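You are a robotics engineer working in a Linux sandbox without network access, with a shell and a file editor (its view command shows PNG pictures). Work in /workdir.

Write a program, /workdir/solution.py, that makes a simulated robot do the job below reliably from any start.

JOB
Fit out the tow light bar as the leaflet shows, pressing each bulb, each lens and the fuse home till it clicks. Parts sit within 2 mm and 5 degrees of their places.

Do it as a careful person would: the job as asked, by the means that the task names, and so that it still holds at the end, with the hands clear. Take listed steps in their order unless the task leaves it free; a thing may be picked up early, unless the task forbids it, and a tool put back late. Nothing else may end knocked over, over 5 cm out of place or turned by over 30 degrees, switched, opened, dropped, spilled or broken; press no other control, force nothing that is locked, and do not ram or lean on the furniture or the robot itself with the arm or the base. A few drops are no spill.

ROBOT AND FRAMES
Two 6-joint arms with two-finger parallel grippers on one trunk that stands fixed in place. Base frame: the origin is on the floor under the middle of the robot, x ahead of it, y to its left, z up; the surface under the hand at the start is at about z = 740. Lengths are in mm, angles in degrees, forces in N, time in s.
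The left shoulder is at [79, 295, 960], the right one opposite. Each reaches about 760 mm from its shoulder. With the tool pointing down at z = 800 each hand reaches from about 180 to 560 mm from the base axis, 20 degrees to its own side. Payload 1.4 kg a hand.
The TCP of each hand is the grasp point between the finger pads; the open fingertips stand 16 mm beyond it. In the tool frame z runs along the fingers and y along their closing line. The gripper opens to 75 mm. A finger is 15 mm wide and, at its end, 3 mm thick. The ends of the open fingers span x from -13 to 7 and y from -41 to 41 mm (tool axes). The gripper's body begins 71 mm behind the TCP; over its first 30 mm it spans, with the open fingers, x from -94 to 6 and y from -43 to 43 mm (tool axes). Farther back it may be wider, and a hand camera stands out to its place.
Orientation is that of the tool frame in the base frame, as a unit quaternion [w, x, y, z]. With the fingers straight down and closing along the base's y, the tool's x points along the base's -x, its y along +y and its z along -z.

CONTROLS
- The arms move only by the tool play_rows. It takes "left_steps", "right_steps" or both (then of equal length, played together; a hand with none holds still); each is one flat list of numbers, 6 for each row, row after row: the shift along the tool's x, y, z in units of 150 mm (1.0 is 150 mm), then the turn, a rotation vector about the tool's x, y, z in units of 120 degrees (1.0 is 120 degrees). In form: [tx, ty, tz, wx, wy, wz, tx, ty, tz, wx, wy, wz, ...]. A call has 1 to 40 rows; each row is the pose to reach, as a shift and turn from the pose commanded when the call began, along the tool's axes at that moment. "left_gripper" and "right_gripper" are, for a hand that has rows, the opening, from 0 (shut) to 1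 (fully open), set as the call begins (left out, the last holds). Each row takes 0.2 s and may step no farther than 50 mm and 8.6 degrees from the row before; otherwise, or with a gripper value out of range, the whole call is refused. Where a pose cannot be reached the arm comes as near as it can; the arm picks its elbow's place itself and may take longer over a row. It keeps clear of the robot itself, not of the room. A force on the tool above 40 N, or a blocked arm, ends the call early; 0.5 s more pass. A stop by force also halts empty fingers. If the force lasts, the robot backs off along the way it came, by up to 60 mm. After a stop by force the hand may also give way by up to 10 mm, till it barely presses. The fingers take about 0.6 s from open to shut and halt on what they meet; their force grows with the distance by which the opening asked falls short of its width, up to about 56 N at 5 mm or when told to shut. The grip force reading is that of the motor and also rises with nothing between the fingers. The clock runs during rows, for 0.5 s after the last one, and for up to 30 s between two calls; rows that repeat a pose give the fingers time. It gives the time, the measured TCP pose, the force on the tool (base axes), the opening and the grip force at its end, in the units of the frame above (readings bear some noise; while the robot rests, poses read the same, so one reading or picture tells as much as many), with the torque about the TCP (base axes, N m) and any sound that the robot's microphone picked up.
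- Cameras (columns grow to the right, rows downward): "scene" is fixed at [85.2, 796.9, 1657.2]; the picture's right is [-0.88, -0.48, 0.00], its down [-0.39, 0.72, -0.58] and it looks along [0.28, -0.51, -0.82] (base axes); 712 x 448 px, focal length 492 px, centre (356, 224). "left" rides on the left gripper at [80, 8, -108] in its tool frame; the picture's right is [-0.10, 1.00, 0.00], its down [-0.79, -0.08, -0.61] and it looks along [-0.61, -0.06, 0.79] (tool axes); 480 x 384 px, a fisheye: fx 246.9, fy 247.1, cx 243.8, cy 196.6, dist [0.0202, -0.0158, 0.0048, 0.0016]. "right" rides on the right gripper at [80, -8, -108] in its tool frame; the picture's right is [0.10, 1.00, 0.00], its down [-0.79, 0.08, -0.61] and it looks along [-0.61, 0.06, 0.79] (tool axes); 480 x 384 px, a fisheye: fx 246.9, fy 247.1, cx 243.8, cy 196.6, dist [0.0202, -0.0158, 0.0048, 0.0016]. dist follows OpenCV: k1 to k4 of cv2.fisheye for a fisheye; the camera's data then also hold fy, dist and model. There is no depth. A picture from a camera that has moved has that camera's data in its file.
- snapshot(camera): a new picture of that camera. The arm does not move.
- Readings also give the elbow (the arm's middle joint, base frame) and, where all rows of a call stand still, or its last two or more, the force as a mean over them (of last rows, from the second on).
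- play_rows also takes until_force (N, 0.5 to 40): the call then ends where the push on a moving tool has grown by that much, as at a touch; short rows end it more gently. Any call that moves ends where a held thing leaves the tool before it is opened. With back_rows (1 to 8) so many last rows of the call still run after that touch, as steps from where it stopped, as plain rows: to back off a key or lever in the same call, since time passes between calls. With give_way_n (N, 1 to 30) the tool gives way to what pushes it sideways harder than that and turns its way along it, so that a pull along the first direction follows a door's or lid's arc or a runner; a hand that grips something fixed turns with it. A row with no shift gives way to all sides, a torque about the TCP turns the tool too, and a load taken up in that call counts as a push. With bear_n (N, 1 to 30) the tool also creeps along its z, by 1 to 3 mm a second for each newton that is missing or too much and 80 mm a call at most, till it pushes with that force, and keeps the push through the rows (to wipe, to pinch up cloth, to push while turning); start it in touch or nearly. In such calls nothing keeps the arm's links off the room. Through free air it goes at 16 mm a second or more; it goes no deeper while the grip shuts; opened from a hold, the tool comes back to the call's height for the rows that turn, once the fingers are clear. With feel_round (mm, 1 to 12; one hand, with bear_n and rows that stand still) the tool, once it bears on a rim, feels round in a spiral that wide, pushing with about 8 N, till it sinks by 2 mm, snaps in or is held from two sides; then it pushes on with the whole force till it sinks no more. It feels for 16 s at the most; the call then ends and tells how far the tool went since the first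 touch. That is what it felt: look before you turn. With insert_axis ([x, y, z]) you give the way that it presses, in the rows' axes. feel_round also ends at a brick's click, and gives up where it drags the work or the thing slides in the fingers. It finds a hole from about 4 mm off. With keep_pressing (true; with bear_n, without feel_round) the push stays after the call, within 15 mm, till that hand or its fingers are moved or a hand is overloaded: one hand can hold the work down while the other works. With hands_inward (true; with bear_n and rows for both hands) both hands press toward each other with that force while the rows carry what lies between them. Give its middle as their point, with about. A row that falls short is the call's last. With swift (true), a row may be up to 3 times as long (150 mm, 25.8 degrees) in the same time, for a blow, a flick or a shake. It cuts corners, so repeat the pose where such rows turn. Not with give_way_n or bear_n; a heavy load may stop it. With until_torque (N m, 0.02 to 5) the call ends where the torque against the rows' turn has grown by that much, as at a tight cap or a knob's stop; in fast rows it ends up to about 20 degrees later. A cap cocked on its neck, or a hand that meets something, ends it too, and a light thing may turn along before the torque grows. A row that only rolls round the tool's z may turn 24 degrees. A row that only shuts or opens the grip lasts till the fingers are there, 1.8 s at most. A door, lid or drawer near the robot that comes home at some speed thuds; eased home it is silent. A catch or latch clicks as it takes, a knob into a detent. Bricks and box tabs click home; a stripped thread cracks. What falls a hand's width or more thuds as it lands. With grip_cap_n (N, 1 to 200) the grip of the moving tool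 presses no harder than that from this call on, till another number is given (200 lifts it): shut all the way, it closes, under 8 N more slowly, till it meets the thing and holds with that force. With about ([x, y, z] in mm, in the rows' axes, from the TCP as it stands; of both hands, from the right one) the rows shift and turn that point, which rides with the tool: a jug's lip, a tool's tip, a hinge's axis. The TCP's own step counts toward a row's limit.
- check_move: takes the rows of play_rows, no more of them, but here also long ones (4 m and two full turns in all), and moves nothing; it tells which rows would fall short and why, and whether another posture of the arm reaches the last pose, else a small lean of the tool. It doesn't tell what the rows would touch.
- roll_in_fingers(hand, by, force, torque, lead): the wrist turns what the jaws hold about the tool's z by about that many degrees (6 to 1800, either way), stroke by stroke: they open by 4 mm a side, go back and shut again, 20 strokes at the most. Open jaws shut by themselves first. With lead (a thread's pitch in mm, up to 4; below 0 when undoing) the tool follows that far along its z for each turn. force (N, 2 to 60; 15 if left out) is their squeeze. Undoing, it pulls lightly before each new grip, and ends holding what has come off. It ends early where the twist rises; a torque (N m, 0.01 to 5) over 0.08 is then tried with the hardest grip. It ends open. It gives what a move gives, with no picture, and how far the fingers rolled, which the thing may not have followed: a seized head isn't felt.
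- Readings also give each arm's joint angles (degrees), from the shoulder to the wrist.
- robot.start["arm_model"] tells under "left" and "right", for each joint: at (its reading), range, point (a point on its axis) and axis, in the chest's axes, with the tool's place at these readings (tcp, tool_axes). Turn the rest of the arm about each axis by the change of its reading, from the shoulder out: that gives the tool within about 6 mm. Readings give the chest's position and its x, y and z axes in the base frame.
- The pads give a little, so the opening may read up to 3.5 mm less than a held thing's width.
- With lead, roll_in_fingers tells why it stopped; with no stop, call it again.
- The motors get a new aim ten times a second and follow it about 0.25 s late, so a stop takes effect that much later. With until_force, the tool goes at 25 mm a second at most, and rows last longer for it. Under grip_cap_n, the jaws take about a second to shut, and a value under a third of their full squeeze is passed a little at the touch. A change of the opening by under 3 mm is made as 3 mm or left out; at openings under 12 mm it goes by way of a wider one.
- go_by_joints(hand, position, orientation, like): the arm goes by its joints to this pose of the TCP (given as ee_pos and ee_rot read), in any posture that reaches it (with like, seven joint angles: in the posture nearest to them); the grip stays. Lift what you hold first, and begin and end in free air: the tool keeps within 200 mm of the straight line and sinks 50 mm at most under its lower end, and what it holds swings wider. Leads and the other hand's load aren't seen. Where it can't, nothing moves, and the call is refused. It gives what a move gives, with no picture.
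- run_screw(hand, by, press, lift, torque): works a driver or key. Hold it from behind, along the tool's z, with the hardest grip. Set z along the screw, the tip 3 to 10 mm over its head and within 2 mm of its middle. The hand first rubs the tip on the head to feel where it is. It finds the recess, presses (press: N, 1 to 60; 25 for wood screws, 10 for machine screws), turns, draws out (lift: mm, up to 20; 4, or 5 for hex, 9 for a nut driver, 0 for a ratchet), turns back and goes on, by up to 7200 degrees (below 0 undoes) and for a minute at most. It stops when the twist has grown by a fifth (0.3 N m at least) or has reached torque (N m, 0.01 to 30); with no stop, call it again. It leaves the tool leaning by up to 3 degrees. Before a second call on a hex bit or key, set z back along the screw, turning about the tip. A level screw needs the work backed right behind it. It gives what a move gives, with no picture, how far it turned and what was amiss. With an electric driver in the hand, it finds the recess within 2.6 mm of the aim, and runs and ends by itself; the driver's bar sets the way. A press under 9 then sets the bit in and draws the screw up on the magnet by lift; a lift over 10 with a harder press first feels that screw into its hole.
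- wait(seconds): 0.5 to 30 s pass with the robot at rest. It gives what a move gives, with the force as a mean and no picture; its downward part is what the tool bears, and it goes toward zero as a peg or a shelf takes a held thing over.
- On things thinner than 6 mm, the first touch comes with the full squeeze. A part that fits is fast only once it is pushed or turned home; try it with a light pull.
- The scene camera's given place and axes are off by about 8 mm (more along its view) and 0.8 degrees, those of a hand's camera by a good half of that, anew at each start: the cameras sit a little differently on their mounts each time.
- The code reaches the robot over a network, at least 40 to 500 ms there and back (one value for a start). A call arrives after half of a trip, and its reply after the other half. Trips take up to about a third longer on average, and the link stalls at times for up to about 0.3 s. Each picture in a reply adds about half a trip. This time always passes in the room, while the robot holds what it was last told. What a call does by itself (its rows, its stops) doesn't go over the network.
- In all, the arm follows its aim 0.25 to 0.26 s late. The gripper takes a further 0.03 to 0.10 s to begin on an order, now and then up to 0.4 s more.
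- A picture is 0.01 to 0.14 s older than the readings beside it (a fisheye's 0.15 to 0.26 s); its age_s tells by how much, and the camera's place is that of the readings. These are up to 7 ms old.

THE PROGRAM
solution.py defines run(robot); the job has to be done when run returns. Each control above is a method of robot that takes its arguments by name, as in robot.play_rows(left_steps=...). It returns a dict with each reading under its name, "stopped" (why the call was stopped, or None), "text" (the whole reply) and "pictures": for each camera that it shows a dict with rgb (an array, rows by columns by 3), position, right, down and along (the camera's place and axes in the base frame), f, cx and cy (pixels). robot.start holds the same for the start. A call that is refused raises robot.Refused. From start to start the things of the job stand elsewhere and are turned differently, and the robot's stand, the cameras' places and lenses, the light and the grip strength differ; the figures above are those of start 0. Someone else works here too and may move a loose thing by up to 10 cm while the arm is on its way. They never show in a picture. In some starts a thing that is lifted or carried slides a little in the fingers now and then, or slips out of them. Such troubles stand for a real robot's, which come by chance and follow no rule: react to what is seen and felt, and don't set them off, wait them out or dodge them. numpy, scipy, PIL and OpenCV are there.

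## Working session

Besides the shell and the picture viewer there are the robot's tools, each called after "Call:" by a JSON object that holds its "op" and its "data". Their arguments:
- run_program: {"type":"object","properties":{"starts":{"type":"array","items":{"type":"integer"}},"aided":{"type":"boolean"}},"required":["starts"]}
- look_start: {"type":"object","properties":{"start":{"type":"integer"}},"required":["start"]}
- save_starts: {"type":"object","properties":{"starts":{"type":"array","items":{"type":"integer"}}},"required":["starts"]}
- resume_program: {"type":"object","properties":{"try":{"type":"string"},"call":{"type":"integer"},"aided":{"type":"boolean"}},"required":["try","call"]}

Start 0 reads:
t: 0.0
left_ee_pos: [325.3, 225.7, 1007.6]
left_ee_rot: [0.001, -0.001, 1.0, 0.003]
left_ft_force: [0.1, 0.4, 1.3]
left_torque: [0.01, 0.01, -0.01]
left_grip_width: 75.0
left_grasp_force: 0.0
left_joint angles: [13.7, 10.3, 0.0, 87.0, 82.6, 90.3, 13.8]
left_elbow: [125.2, 284.0, 1220.0]
right_ee_pos: [267.9, -48.1, 977.9]
right_ee_rot: [-0.002, -0.001, 1.0, 0.002]
right_ft_force: [0.1, 0.2, -0.5]
right_torque: [0.04, 0.0, -0.03]
right_grip_width: 75.0
right_grasp_force: 0.1
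right_joint angles: [44.9, 18.7, 0.0, 83.3, 78.1, 89.7, 44.8]
right_elbow: [133.9, -225.9, 1209.9]
chest position: [-0.1, -0.0, 960.0]
chest axes: [[1.0, 0.0, 0.0], [0.0, 1.0, 0.0], [0.0, 0.0, 1.0]]
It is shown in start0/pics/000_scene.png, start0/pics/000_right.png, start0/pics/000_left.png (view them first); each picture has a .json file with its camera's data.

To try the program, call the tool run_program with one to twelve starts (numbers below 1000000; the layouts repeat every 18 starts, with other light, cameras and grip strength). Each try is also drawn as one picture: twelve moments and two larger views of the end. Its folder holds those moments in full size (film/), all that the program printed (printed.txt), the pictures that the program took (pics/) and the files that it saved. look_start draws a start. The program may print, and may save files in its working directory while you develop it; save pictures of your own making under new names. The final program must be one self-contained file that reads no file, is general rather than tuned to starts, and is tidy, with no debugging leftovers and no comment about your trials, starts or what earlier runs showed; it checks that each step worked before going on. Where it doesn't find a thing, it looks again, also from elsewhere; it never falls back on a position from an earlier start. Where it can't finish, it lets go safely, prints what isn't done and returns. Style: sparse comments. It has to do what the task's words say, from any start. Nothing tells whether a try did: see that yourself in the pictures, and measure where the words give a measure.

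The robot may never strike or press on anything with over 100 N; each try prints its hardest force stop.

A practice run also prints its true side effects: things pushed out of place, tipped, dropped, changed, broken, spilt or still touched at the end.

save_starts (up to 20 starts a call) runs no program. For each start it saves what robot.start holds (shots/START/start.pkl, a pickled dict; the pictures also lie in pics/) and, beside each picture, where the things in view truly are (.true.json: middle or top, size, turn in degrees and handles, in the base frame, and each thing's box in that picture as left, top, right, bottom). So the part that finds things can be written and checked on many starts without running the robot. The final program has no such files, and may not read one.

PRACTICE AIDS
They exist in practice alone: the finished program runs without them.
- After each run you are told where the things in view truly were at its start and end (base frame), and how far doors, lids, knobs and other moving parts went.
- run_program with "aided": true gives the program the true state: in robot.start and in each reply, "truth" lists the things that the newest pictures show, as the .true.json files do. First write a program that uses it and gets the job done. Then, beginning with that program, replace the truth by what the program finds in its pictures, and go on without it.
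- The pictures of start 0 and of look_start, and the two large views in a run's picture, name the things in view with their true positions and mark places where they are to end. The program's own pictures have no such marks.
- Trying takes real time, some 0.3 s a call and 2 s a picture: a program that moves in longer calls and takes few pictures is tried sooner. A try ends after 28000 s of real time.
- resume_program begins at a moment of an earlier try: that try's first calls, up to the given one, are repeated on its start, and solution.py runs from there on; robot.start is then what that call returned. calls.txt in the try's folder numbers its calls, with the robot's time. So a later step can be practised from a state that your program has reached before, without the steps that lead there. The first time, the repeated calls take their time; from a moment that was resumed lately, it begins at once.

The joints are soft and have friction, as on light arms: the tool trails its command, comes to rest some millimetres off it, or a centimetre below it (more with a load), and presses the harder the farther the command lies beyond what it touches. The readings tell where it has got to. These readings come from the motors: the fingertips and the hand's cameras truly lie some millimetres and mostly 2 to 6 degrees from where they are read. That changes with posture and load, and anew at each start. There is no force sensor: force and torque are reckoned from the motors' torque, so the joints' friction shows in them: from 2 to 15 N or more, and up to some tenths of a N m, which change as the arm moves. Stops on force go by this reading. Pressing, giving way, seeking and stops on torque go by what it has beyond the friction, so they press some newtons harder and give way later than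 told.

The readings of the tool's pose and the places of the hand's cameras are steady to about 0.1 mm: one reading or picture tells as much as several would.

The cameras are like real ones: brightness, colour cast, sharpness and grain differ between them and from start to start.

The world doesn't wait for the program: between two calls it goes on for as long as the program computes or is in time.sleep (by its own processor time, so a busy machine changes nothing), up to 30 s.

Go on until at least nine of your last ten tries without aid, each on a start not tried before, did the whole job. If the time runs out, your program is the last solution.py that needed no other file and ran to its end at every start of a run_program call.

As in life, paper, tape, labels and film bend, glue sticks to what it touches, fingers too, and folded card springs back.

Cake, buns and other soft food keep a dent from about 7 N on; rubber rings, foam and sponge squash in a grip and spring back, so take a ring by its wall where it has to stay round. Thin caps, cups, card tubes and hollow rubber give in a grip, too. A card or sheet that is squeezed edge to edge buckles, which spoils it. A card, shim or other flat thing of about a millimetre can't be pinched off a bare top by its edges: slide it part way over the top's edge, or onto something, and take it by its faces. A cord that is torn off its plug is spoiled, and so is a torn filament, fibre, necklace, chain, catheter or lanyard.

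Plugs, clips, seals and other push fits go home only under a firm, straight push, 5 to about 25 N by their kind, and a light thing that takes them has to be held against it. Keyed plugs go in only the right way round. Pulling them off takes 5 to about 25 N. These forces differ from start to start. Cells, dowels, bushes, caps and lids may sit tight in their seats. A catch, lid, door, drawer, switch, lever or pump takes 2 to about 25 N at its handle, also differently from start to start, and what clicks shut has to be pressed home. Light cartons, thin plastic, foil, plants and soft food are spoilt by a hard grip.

```bash
cd /workdir; ls -laR . | head -50; cat start0/pics/*.json; nproc; free -g; python3 -c "import cv2, scipy, numpy, sys; print(cv2.__version__, scipy.__version__, numpy.__version__, sys.version)"
```

```text
.:
total 16
drwxr-xr-x  4 agent agent 4096 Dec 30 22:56 .
drwxr-xr-x 22 root  root  4096 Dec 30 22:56 ..
drwxr-xr-x  2 agent agent 4096 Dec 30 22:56 pics
drwxr-xr-x  3 agent agent 4096 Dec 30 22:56 start0

./pics:
total 8
drwxr-xr-x 2 agent agent 4096 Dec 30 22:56 .
drwxr-xr-x 4 agent agent 4096 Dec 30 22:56 ..

./start0:
total 12
drwxr-xr-x 3 agent agent 4096 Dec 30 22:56 .
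drwxr-xr-x 4 agent agent 4096 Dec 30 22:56 ..
drwxr-xr-x 2 agent agent 4096 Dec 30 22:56 pics

./start0/pics:
total 1068
drwxr-xr-x 2 agent agent   4096 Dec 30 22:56 .
drwxr-xr-x 3 agent agent   4096 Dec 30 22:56 ..
-rw-r--r-- 1 agent agent    273 Jan  1  1970 000_left.json
-rw-r--r-- 1 agent agent 292831 Jan  1  1970 000_left.png
-rw-r--r-- 1 agent agent    271 Jan  1  1970 000_right.json
-rw-r--r-- 1 agent agent 259357 Jan  1  1970 000_right.png
-rw-r--r-- 1 agent agent    195 Jan  1  1970 000_scene.json
-rw-r--r-- 1 agent agent 515940 Jan  1  1970 000_scene.png
{"position": [245.5, 233.0, 1115.8], "right": [0.0946, 0.9955, 0.0061], "down": [0.7869, -0.0785, 0.6121], "along": [0.6098, -0.0532, -0.7908], "f": 246.9, "cx": 243.8, "cy": 196.6, "fy": 247.1, "dist": [0.0202, -0.0158, 0.0048, 0.0016], "model": "fisheye", "age_s": 0.237}{"position": [189.1, -56.1, 1086.7], "right": [-0.1005, 0.9949, 0.0042], "down": [0.7902, 0.0773, 0.608], "along": [0.6046, 0.0645, -0.7939], "f": 246.9, "cx": 243.8, "cy": 196.6, "fy": 247.1, "dist": [0.0202, -0.0158, 0.0048, 0.0016], "model": "fisheye", "age_s": 0.218}{"position": [85.2, 796.9, 1657.2], "right": [-0.8762, -0.482, 0.0], "down": [-0.3936, 0.7154, -0.5773], "along": [0.2783, -0.5058, -0.8165], "f": 491.8, "cx": 356.0, "cy": 224.0, "age_s": 0.058}2
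               total        used        free      shared  buff/cache   available
Mem:               3           0           3           0           0           3
Swap:              0           0           0
4.12.0 1.16.1 2.3.5 3.13.15 (main, Aug  5 2026, 12:25:43) [GCC 15.3.0]
```

View /workdir/start0/pics/000_scene.png

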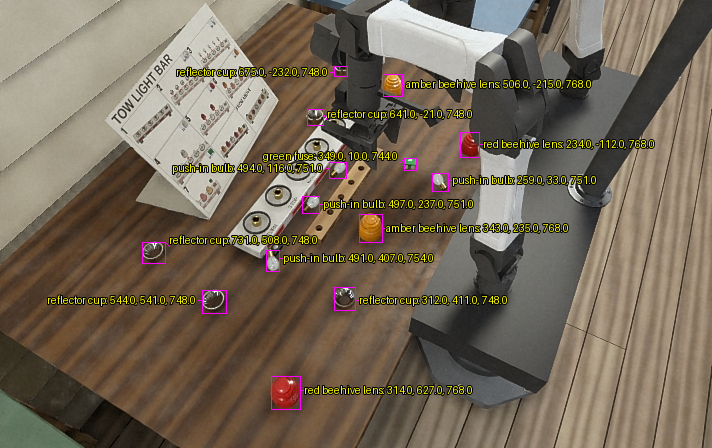

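View /workdir/start0/pics/000_right.png

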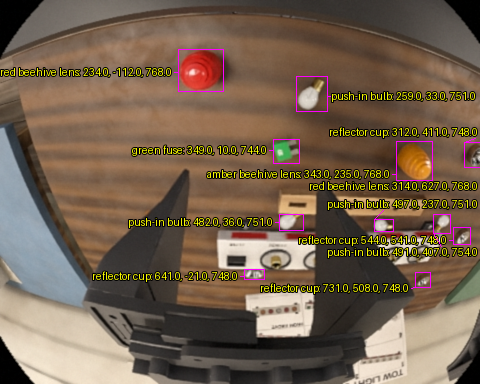

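View /workdir/start0/pics/000_left.png

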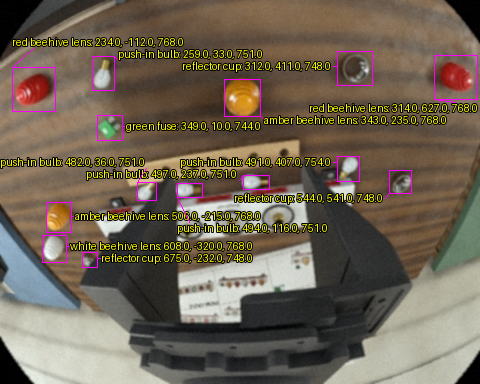

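Call:
{"op": "save_starts", "data": {"starts": [0,1,2,3,4,5,6,7,8,9,10,11,12,13,14,15,16,17]}}

```text
shots/0: start.pkl, pics/000_scene.true.json, pics/000_right.true.json, pics/000_left.true.json
shots/1: start.pkl, pics/000_scene.true.json, pics/000_right.true.json, pics/000_left.true.json
shots/2: start.pkl, pics/000_scene.true.json, pics/000_right.true.json, pics/000_left.true.json
shots/3: start.pkl, pics/000_scene.true.json, pics/000_right.true.json, pics/000_left.true.json
shots/4: start.pkl, pics/000_scene.true.json, pics/000_right.true.json, pics/000_left.true.json
shots/5: start.pkl, pics/000_scene.true.json, pics/000_right.true.json, pics/000_left.true.json
shots/6: start.pkl, pics/000_scene.true.json, pics/000_right.true.json, pics/000_left.true.json
shots/7: start.pkl, pics/000_scene.true.json, pics/000_right.true.json, pics/000_left.true.json
shots/8: start.pkl, pics/000_scene.true.json, pics/000_right.true.json, pics/000_left.true.json
shots/9: start.pkl, pics/000_scene.true.json, pics/000_right.true.json, pics/000_left.true.json
shots/10: start.pkl, pics/000_scene.true.json, pics/000_right.true.json, pics/000_left.true.json
shots/11: start.pkl, pics/000_scene.true.json, pics/000_right.true.json, pics/000_left.true.json
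shots/12: start.pkl, pics/000_scene.true.json, pics/000_right.true.json, pics/000_left.true.json
shots/13: start.pkl, pics/000_scene.true.json, pics/000_right.true.json, pics/000_left.true.json
shots/14: start.pkl, pics/000_scene.true.json, pics/000_right.true.json, pics/000_left.true.json
shots/15: start.pkl, pics/000_scene.true.json, pics/000_right.true.json, pics/000_left.true.json
shots/16: start.pkl, pics/000_scene.true.json, pics/000_right.true.json, pics/000_left.true.json
shots/17: start.pkl, pics/000_scene.true.json, pics/000_right.true.json, pics/000_left.true.json
```

Call:
{"op": "look_start", "data": {"start": 1}}

```text
t: 0.0
left_ee_pos: [296.1, 349.7, 1014.6]
left_ee_rot: [0.0, 0.002, 1.0, 0.005]
left_ft_force: [-0.5, 0.1, -0.9]
left_torque: [0.0, -0.01, 0.01]
left_grip_width: 75.0
left_grasp_force: 0.1
left_joint angles: [-9.7, 3.0, 0.0, 93.6, 83.3, 90.6, -9.9]
left_elbow: [93.1, 306.0, 1224.0]
right_ee_pos: [316.3, -348.0, 973.4]
right_ee_rot: [0.001, 0.002, 1.0, -0.005]
right_ft_force: [1.0, 0.4, -0.7]
right_torque: [-0.02, -0.05, -0.01]
right_grip_width: 75.0
right_grasp_force: 0.0
right_joint angles: [-8.8, 6.8, 0.0, 98.9, 74.2, 90.6, -8.6]
right_elbow: [111.0, -308.0, 1221.9]
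chest position: [-0.1, 0.3, 960.1]
chest axes: [[1.0, 0.0, 0.0], [0.0, 1.0, 0.0], [0.0, 0.0, 1.0]]
pictures: runs/002_start1/pics/000_scene.png, runs/002_start1/pics/000_right.png, runs/002_start1/pics/000_left.png
```

```bash
cd /workdir; ls -la shots/0 shots/0/pics; for c in scene left right; do cat shots/0/pics/000_$c.true.json; echo; done; python3 -c "
import pickle
s=pickle.load(open('shots/0/start.pkl','rb'))
for k,v in s.items():
    if k=='pictures':
        for c,p in v.items(): print(c,{a:(b.shape if hasattr(b,'shape') and b.ndim==3 else b) for a,b in p.items()})
    else: print(k,':',v)
"
```

```text
shots/0:
total 2032
drwxr-xr-x  3 agent agent    4096 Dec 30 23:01 .
drwxr-xr-x 20 agent agent    4096 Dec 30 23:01 ..
drwxr-xr-x  2 agent agent    4096 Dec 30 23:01 pics
-rw-r--r--  1 agent agent 2067675 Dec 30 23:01 start.pkl

shots/0/pics:
total 1060
drwxr-xr-x 2 agent agent   4096 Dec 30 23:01 .
drwxr-xr-x 3 agent agent   4096 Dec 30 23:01 ..
-rw-r--r-- 1 agent agent    273 Jan  1  1970 000_left.json
-rw-r--r-- 1 agent agent 282833 Jan  1  1970 000_left.png
-rw-r--r-- 1 agent agent   2718 Jan  1  1970 000_left.true.json
-rw-r--r-- 1 agent agent    271 Jan  1  1970 000_right.json
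-rw-r--r-- 1 agent agent 246603 Jan  1  1970 000_right.png
-rw-r--r-- 1 agent agent   2675 Jan  1  1970 000_right.true.json
-rw-r--r-- 1 agent agent    195 Jan  1  1970 000_scene.json
-rw-r--r-- 1 agent agent 512082 Jan  1  1970 000_scene.png
-rw-r--r-- 1 agent agent   2732 Jan  1  1970 000_scene.true.json
{"time_s": 0.0, "things": [{"name": "reflector cup", "centre": [312.0, 411.0, 748.0], "size": [43.0, 43.0, 17.0], "yaw": 3.0, "tilt": 0, "foot_top_z": [740.0, 757.0], "box": [334, 287, 355, 310]}, {"name": "reflector cup", "centre": [544.0, 541.0, 748.0], "size": [43.0, 43.0, 17.0], "yaw": 148.0, "tilt": 0, "foot_top_z": [740.0, 757.0], "box": [202, 290, 226, 313]}, {"name": "reflector cup", "centre": [641.0, -21.0, 748.0], "size": [43.0, 43.0, 17.0], "yaw": -170.0, "tilt": 0, "foot_top_z": [740.0, 757.0], "box": [307, 109, 323, 125]}, {"name": "reflector cup", "centre": [731.0, 508.0, 748.0], "size": [43.0, 43.0, 17.0], "yaw": 50.0, "tilt": 0, "foot_top_z": [740.0, 757.0], "box": [142, 242, 165, 263]}, {"name": "reflector cup", "centre": [675.0, -232.0, 748.0], "size": [43.0, 43.0, 17.0], "yaw": 155.0, "tilt": 0, "foot_top_z": [740.0, 757.0], "box": [334, 66, 347, 76]}, {"name": "push-in bulb", "centre": [497.0, 237.0, 751.0], "size": [25.0, 25.0, 46.0], "yaw": 118.0, "tilt": 79, "foot_top_z": [733.0, 769.0], "box": [302, 196, 319, 213]}, {"name": "amber beehive lens", "centre": [506.0, -215.0, 768.0], "size": [51.0, 51.0, 57.0], "yaw": -60.0, "tilt": 0, "foot_top_z": [740.0, 797.0], "box": [383, 74, 402, 96]}, {"name": "push-in bulb", "centre": [491.0, 407.0, 754.0], "size": [25.0, 25.0, 46.0], "yaw": 76.0, "tilt": 101, "foot_top_z": [734.0, 775.0], "box": [266, 250, 279, 271]}, {"name": "red beehive lens", "centre": [314.0, 627.0, 768.0], "size": [51.0, 51.0, 57.0],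 "yaw": 15.0, "tilt": 0, "foot_top_z": [740.0, 797.0], "box": [271, 376, 300, 409]}, {"name": "push-in bulb", "centre": [482.0, 36.0, 751.0], "size": [25.0, 25.0, 46.0], "yaw": 126.0, "tilt": 79, "foot_top_z": [735.0, 768.0]}, {"name": "white beehive lens", "centre": [608.0, -320.0, 768.0], "size": [51.0, 51.0, 57.0], "yaw": 53.0, "tilt": 0, "foot_top_z": [740.0, 797.0]}, {"name": "push-in bulb", "centre": [259.0, 33.0, 751.0], "size": [25.0, 25.0, 46.0], "yaw": -168.0, "tilt": 79, "foot_top_z": [733.0, 769.0], "box": [432, 173, 448, 191]}, {"name": "red beehive lens", "centre": [234.0, -112.0, 768.0], "size": [51.0, 51.0, 57.0], "yaw": 120.0, "tilt": 0, "foot_top_z": [740.0, 797.0], "box": [460, 132, 479, 157]}, {"name": "push-in bulb", "centre": [494.0, 116.0, 751.0], "size": [25.0, 25.0, 46.0], "yaw": 76.0, "tilt": 79, "foot_top_z": [735.0, 768.0], "box": [329, 162, 346, 178]}, {"name": "amber beehive lens", "centre": [343.0, 235.0, 768.0], "size": [51.0, 51.0, 57.0], "yaw": -100.0, "tilt": 0, "foot_top_z": [740.0, 797.0], "box": [359, 214, 382, 242]}, {"name": "green fuse", "centre": [349.0, 10.0, 744.0], "size": [29.0, 9.0, 34.0], "yaw": 22.0, "tilt": 90, "foot_top_z": [740.0, 749.0], "box": [404, 158, 416, 170]}]}
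{"time_s": 0.0, "things": [{"name": "reflector cup", "centre": [312.0, 411.0, 748.0], "size": [43.0, 43.0, 17.0], "yaw": 3.0, "tilt": 0, "foot_top_z": [740.0, 757.0], "box": [337, 51, 372, 85]}, {"name": "reflector cup", "centre": [544.0, 541.0, 748.0], "size": [43.0, 43.0, 17.0], "yaw": 148.0, "tilt": 0, "foot_top_z": [740.0, 757.0], "box": [389, 170, 411, 193]}, {"name": "reflector cup", "centre": [641.0, -21.0, 748.0], "size": [43.0, 43.0, 17.0], "yaw": -170.0, "tilt": 0, "foot_top_z": [740.0, 757.0]}, {"name": "reflector cup", "centre": [731.0, 508.0, 748.0], "size": [43.0, 43.0, 17.0], "yaw": 50.0, "tilt": 0, "foot_top_z": [740.0, 757.0]}, {"name": "reflector cup", "centre": [675.0, -232.0, 748.0], "size": [43.0, 43.0, 17.0], "yaw": 155.0, "tilt": 0, "foot_top_z": [740.0, 757.0], "box": [82, 252, 97, 267]}, {"name": "push-in bulb", "centre": [497.0, 237.0, 751.0], "size": [25.0, 25.0, 46.0], "yaw": 118.0, "tilt": 79, "foot_top_z": [733.0, 769.0], "box": [243, 175, 269, 189]}, {"name": "amber beehive lens", "centre": [506.0, -215.0, 768.0], "size": [51.0, 51.0, 57.0], "yaw": -60.0, "tilt": 0, "foot_top_z": [740.0, 797.0], "box": [46, 202, 71, 232]}, {"name": "push-in bulb", "centre": [491.0, 407.0, 754.0], "size": [25.0, 25.0, 46.0], "yaw": 76.0, "tilt": 101, "foot_top_z": [734.0, 775.0], "box": [337, 156, 359, 181]}, {"name": "red beehive lens", "centre": [314.0, 627.0, 768.0], "size": [51.0, 51.0, 57.0], "yaw": 15.0, "tilt": 0, "foot_top_z": [740.0, 797.0], "box": [434, 55, 477, 99]}, {"name": "push-in bulb", "centre": [482.0, 36.0, 751.0], "size": [25.0, 25.0, 46.0], "yaw": 126.0, "tilt": 79, "foot_top_z": [735.0, 768.0], "box": [137, 182, 156, 200]}, {"name": "white beehive lens", "centre": [608.0, -320.0, 768.0], "size": [51.0, 51.0, 57.0], "yaw": 53.0, "tilt":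 0, "foot_top_z": [740.0, 797.0], "box": [42, 235, 66, 262]}, {"name": "push-in bulb", "centre": [259.0, 33.0, 751.0], "size": [25.0, 25.0, 46.0], "yaw": -168.0, "tilt": 79, "foot_top_z": [733.0, 769.0], "box": [92, 56, 114, 90]}, {"name": "red beehive lens", "centre": [234.0, -112.0, 768.0], "size": [51.0, 51.0, 57.0], "yaw": 120.0, "tilt": 0, "foot_top_z": [740.0, 797.0], "box": [12, 67, 55, 111]}, {"name": "push-in bulb", "centre": [494.0, 116.0, 751.0], "size": [25.0, 25.0, 46.0], "yaw": 76.0, "tilt": 79, "foot_top_z": [735.0, 768.0], "box": [177, 183, 202, 197]}, {"name": "amber beehive lens", "centre": [343.0, 235.0, 768.0], "size": [51.0, 51.0, 57.0], "yaw": -100.0, "tilt": 0, "foot_top_z": [740.0, 797.0], "box": [224, 79, 260, 116]}, {"name": "green fuse", "centre": [349.0, 10.0, 744.0], "size": [29.0, 9.0, 34.0], "yaw": 22.0, "tilt": 90, "foot_top_z": [740.0, 749.0], "box": [97, 115, 122, 140]}]}
{"time_s": 0.0, "things": [{"name": "reflector cup", "centre": [312.0, 411.0, 748.0], "size": [43.0, 43.0, 17.0], "yaw": 3.0, "tilt": 0, "foot_top_z": [740.0, 757.0], "box": [464, 142, 486, 167]}, {"name": "reflector cup", "centre": [544.0, 541.0, 748.0], "size": [43.0, 43.0, 17.0], "yaw": 148.0, "tilt": 0, "foot_top_z": [740.0, 757.0], "box": [453, 227, 470, 244]}, {"name": "reflector cup", "centre": [641.0, -21.0, 748.0], "size": [43.0, 43.0, 17.0], "yaw": -170.0, "tilt": 0, "foot_top_z": [740.0, 757.0], "box": [244, 269, 264, 279]}, {"name": "reflector cup", "centre": [731.0, 508.0, 748.0], "size": [43.0, 43.0, 17.0], "yaw": 50.0, "tilt": 0, "foot_top_z": [740.0, 757.0], "box": [415, 272, 430, 287]}, {"name": "reflector cup", "centre": [675.0, -232.0, 748.0], "size": [43.0, 43.0, 17.0], "yaw": 155.0, "tilt": 0, "foot_top_z": [740.0, 757.0]}, {"name": "push-in bulb",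 "centre": [497.0, 237.0, 751.0], "size": [25.0, 25.0, 46.0], "yaw": 118.0, "tilt": 79, "foot_top_z": [733.0, 769.0], "box": [374, 219, 393, 231]}, {"name": "amber beehive lens", "centre": [506.0, -215.0, 768.0], "size": [51.0, 51.0, 57.0], "yaw": -60.0, "tilt": 0, "foot_top_z": [740.0, 797.0]}, {"name": "push-in bulb", "centre": [491.0, 407.0, 754.0], "size": [25.0, 25.0, 46.0], "yaw": 76.0, "tilt": 101, "foot_top_z": [734.0, 775.0], "box": [433, 214, 450, 233]}, {"name": "red beehive lens", "centre": [314.0, 627.0, 768.0], "size": [51.0, 51.0, 57.0], "yaw": 15.0, "tilt": 0, "foot_top_z": [740.0, 797.0], "box": [509, 153, 528, 181]}, {"name": "push-in bulb", "centre": [482.0, 36.0, 751.0], "size": [25.0, 25.0, 46.0], "yaw": 126.0, "tilt": 79, "foot_top_z": [735.0, 768.0], "box": [279, 214, 303, 230]}, {"name": "white beehive lens", "centre": [608.0, -320.0, 768.0], "size": [51.0, 51.0, 57.0], "yaw": 53.0, "tilt": 0, "foot_top_z": [740.0, 797.0]}, {"name": "push-in bulb", "centre": [259.0, 33.0, 751.0], "size": [25.0, 25.0, 46.0], "yaw": -168.0, "tilt": 79, "foot_top_z": [733.0, 769.0], "box": [296, 76, 327, 111]}, {"name": "red beehive lens", "centre": [234.0, -112.0, 768.0], "size": [51.0, 51.0, 57.0], "yaw": 120.0, "tilt": 0, "foot_top_z": [740.0, 797.0], "box": [178, 49, 223, 91]}, {"name": "push-in bulb", "centre": [494.0, 116.0, 751.0], "size": [25.0, 25.0, 46.0], "yaw": 76.0, "tilt": 79, "foot_top_z": [735.0, 768.0]}, {"name": "amber beehive lens", "centre": [343.0, 235.0, 768.0], "size": [51.0, 51.0, 57.0], "yaw": -100.0, "tilt": 0, "foot_top_z": [740.0, 797.0], "box": [396, 141, 432, 180]}, {"name": "green fuse", "centre": [349.0, 10.0, 744.0], "size": [29.0, 9.0, 34.0], "yaw": 22.0, "tilt": 90, "foot_top_z": [740.0, 749.0], "box": [273, 139, 299, 163]}]}
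stopped : None
text : t: 0.0
left_ee_pos: [325.3, 225.7, 1007.6]
left_ee_rot: [0.001, -0.001, 1.0, 0.003]
left_ft_force: [0.1, 0.4, 1.3]
left_torque: [0.01, 0.01, -0.01]
left_grip_width: 75.0
left_grasp_force: 0.0
left_joint angles: [13.7, 10.3, 0.0, 87.0, 82.6, 90.3, 13.8]
left_elbow: [125.2, 284.0, 1220.0]
right_ee_pos: [267.9, -48.1, 977.9]
right_ee_rot: [-0.002, -0.001, 1.0, 0.002]
right_ft_force: [0.1, 0.2, -0.5]
right_torque: [0.04, 0.0, -0.03]
right_grip_width: 75.0
right_grasp_force: 0.1
right_joint angles: [44.9, 18.7, 0.0, 83.3, 78.1, 89.7, 44.8]
right_elbow: [133.9, -225.9, 1209.9]
chest position: [-0.1, -0.0, 960.0]
chest axes: [[1.0, 0.0, 0.0], [0.0, 1.0, 0.0], [0.0, 0.0, 1.0]]
t : 0.0
left_ee_pos : [325.3, 225.7, 1007.6]
left_ee_rot : [0.001, -0.001, 1.0, 0.003]
left_ft_force : [0.1, 0.4, 1.3]
left_torque : [0.01, 0.01, -0.01]
left_grip_width : 75.0
left_grasp_force : 0.0
left_joint angles : [13.7, 10.3, 0.0, 87.0, 82.6, 90.3, 13.8]
left_elbow : [125.2, 284.0, 1220.0]
right_ee_pos : [267.9, -48.1, 977.9]
right_ee_rot : [-0.002, -0.001, 1.0, 0.002]
right_ft_force : [0.1, 0.2, -0.5]
right_torque : [0.04, 0.0, -0.03]
right_grip_width : 75.0
right_grasp_force : 0.1
right_joint angles : [44.9, 18.7, 0.0, 83.3, 78.1, 89.7, 44.8]
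right_elbow : [133.9, -225.9, 1209.9]
chest position : [-0.1, -0.0, 960.0]
chest axes : [[1.0, 0.0, 0.0], [0.0, 1.0, 0.0], [0.0, 0.0, 1.0]]
scene {'position': array([  85.2,  796.9, 1657.2]), 'right': array([-0.8762, -0.482 ,  0.    ]), 'down': array([-0.3936,  0.7154, -0.5773]), 'along': array([ 0.2783, -0.5058, -0.8165]), 'f': 491.8, 'cx': 356.0, 'cy': 224.0, 'age_s': 0.058, 'rgb': (448, 712, 3)}
right {'position': array([ 189.1,  -56.1, 1086.7]), 'right': array([-0.1005,  0.9949,  0.0042]), 'down': array([0.7902, 0.0773, 0.608 ]), 'along': array([ 0.6046,  0.0645, -0.7939]), 'f': 246.9, 'cx': 243.8, 'cy': 196.6, 'fy': 247.1, 'dist': array([ 0.0202, -0.0158,  0.0048,  0.0016]), 'model': 'fisheye', 'age_s': 0.218, 'rgb': (384, 480, 3)}
left {'position': array([ 245.5,  233. , 1115.8]), 'right': array([0.0946, 0.9955, 0.0061]), 'down': array([ 0.7869, -0.0785,  0.6121]), 'along': array([ 0.6098, -0.0532, -0.7908]), 'f': 246.9, 'cx': 243.8, 'cy': 196.6, 'fy': 247.1, 'dist': array([ 0.0202, -0.0158,  0.0048,  0.0016]), 'model': 'fisheye', 'age_s': 0.237, 'rgb': (384, 480, 3)}
arm_model : {'left': {'at': [13.68, 10.33, 0.0, 87.01, 82.62, 90.33, 13.8], 'range': [[-148.0, 173.0], [-88.0, 118.0], [0.0, 0.0], [2.0, 175.0], [-88.0, 88.0], [2.0, 178.0], [-118.0, 118.0]], 'point': [[60.0, 300.0, -40.9], [79.4, 295.2, 0.0], [79.4, 295.2, 0.0], [125.4, 284.0, 259.7], [369.0, 224.8, 287.9], [407.4, 215.4, 213.9], [369.1, 225.0, 178.6]], 'axis': [[0.0, 0.0, -1.0], [0.2365, 0.9716, 0.0], [0.0, 0.0, 0.0], [0.2365, 0.9716, 0.0], [0.2365, 0.9716, 0.0], [0.9716, -0.2365, 0.0007], [-0.002, -0.0054, 1.0]], 'slides': [False, False, False, False, False, False, False], 'tcp': [325.4, 225.6, 47.5], 'tool_axes': [[-1.0, -0.0022, -0.002], [-0.0022, 1.0, 0.0054], [0.002, 0.0054, -1.0]]}, 'right': {'at':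 [44.9, 18.66, 0.0, 83.32, 78.08, 89.71, 44.78], 'range': [[-148.0, 173.0], [-88.0, 118.0], [0.0, 0.0], [2.0, 175.0], [-88.0, 88.0], [2.0, 178.0], [-118.0, 118.0]], 'point': [[60.0, -300.0, -40.9], [74.1, -285.9, 0.0], [74.1, -285.9, 0.0], [134.0, -226.3, 250.1], [312.6, -48.3, 258.0], [340.5, -20.5, 183.9], [312.4, -48.3, 148.7]], 'axis': [[0.0, 0.0, 1.0], [-0.7059, 0.7084, 0.0], [0.0, 0.0, 0.0], [-0.7059, 0.7084, 0.0], [-0.7059, 0.7084, 0.0], [-0.7084, -0.7059, 0.001], [-0.0043, 0.0029, -1.0]], 'slides': [False, False, False, False, False, False, False], 'tcp': [267.8, -48.0, 17.9], 'tool_axes': [[-1.0, -0.0022, 0.0043], [-0.0021, 1.0, 0.0029], [-0.0043, 0.0029, -1.0]]}}
```

View /workdir/runs/002_start1/pics/000_scene.png

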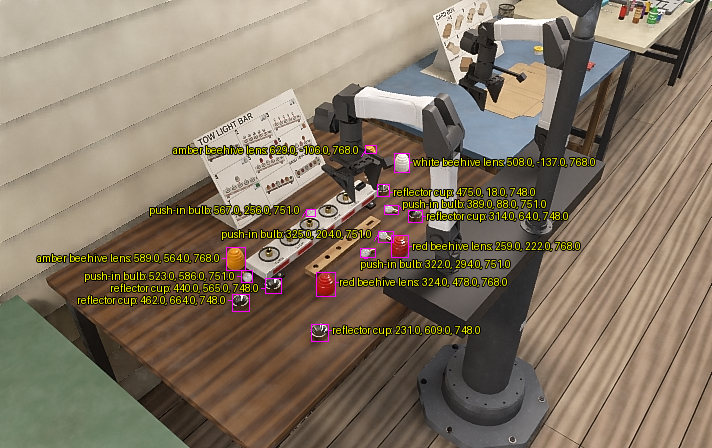

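```bash
cd /workdir; mkdir -p v; cat > tools.py <<'EOF'
import cv2, numpy as np, pickle, json
def crop(path, box, s, out):
    im=cv2.imread(path)
    if box: im=im[box[1]:box[3], box[0]:box[2]]
    cv2.imwrite(out, cv2.resize(im,None,fx=s,fy=s,interpolation=cv2.INTER_CUBIC))
def montage(paths, cols, out, s=1):
    ims=[cv2.imread(p) if isinstance(p,str) else p for p in paths]
    ims=[cv2.resize(i,None,fx=s,fy=s,interpolation=cv2.INTER_CUBIC if s>1 else cv2.INTER_AREA) for i in ims]
    h=max(i.shape[0] for i in ims); w=max(i.shape[1] for i in ims)
    rows=(len(ims)+cols-1)//cols
    M=np.zeros((rows*h,cols*w,3),np.uint8)
    for k,i in enumerate(ims):
        M[k//cols*h:k//cols*h+i.shape[0], k%cols*w:k%cols*w+i.shape[1]]=i
    cv2.imwrite(out,M)
EOF
python3 -c "
from tools import *
crop('shots/0/pics/000_scene.png',(90,0,500,300),4,'v/a.png')
montage([f'shots/{i}/pics/000_scene.png' for i in range(9)],3,'v/b.png',0.9)
montage([f'shots/{i}/pics/000_scene.png' for i in range(9,18)],3,'v/c.png',0.9)
"
```

```text
(no output)
```

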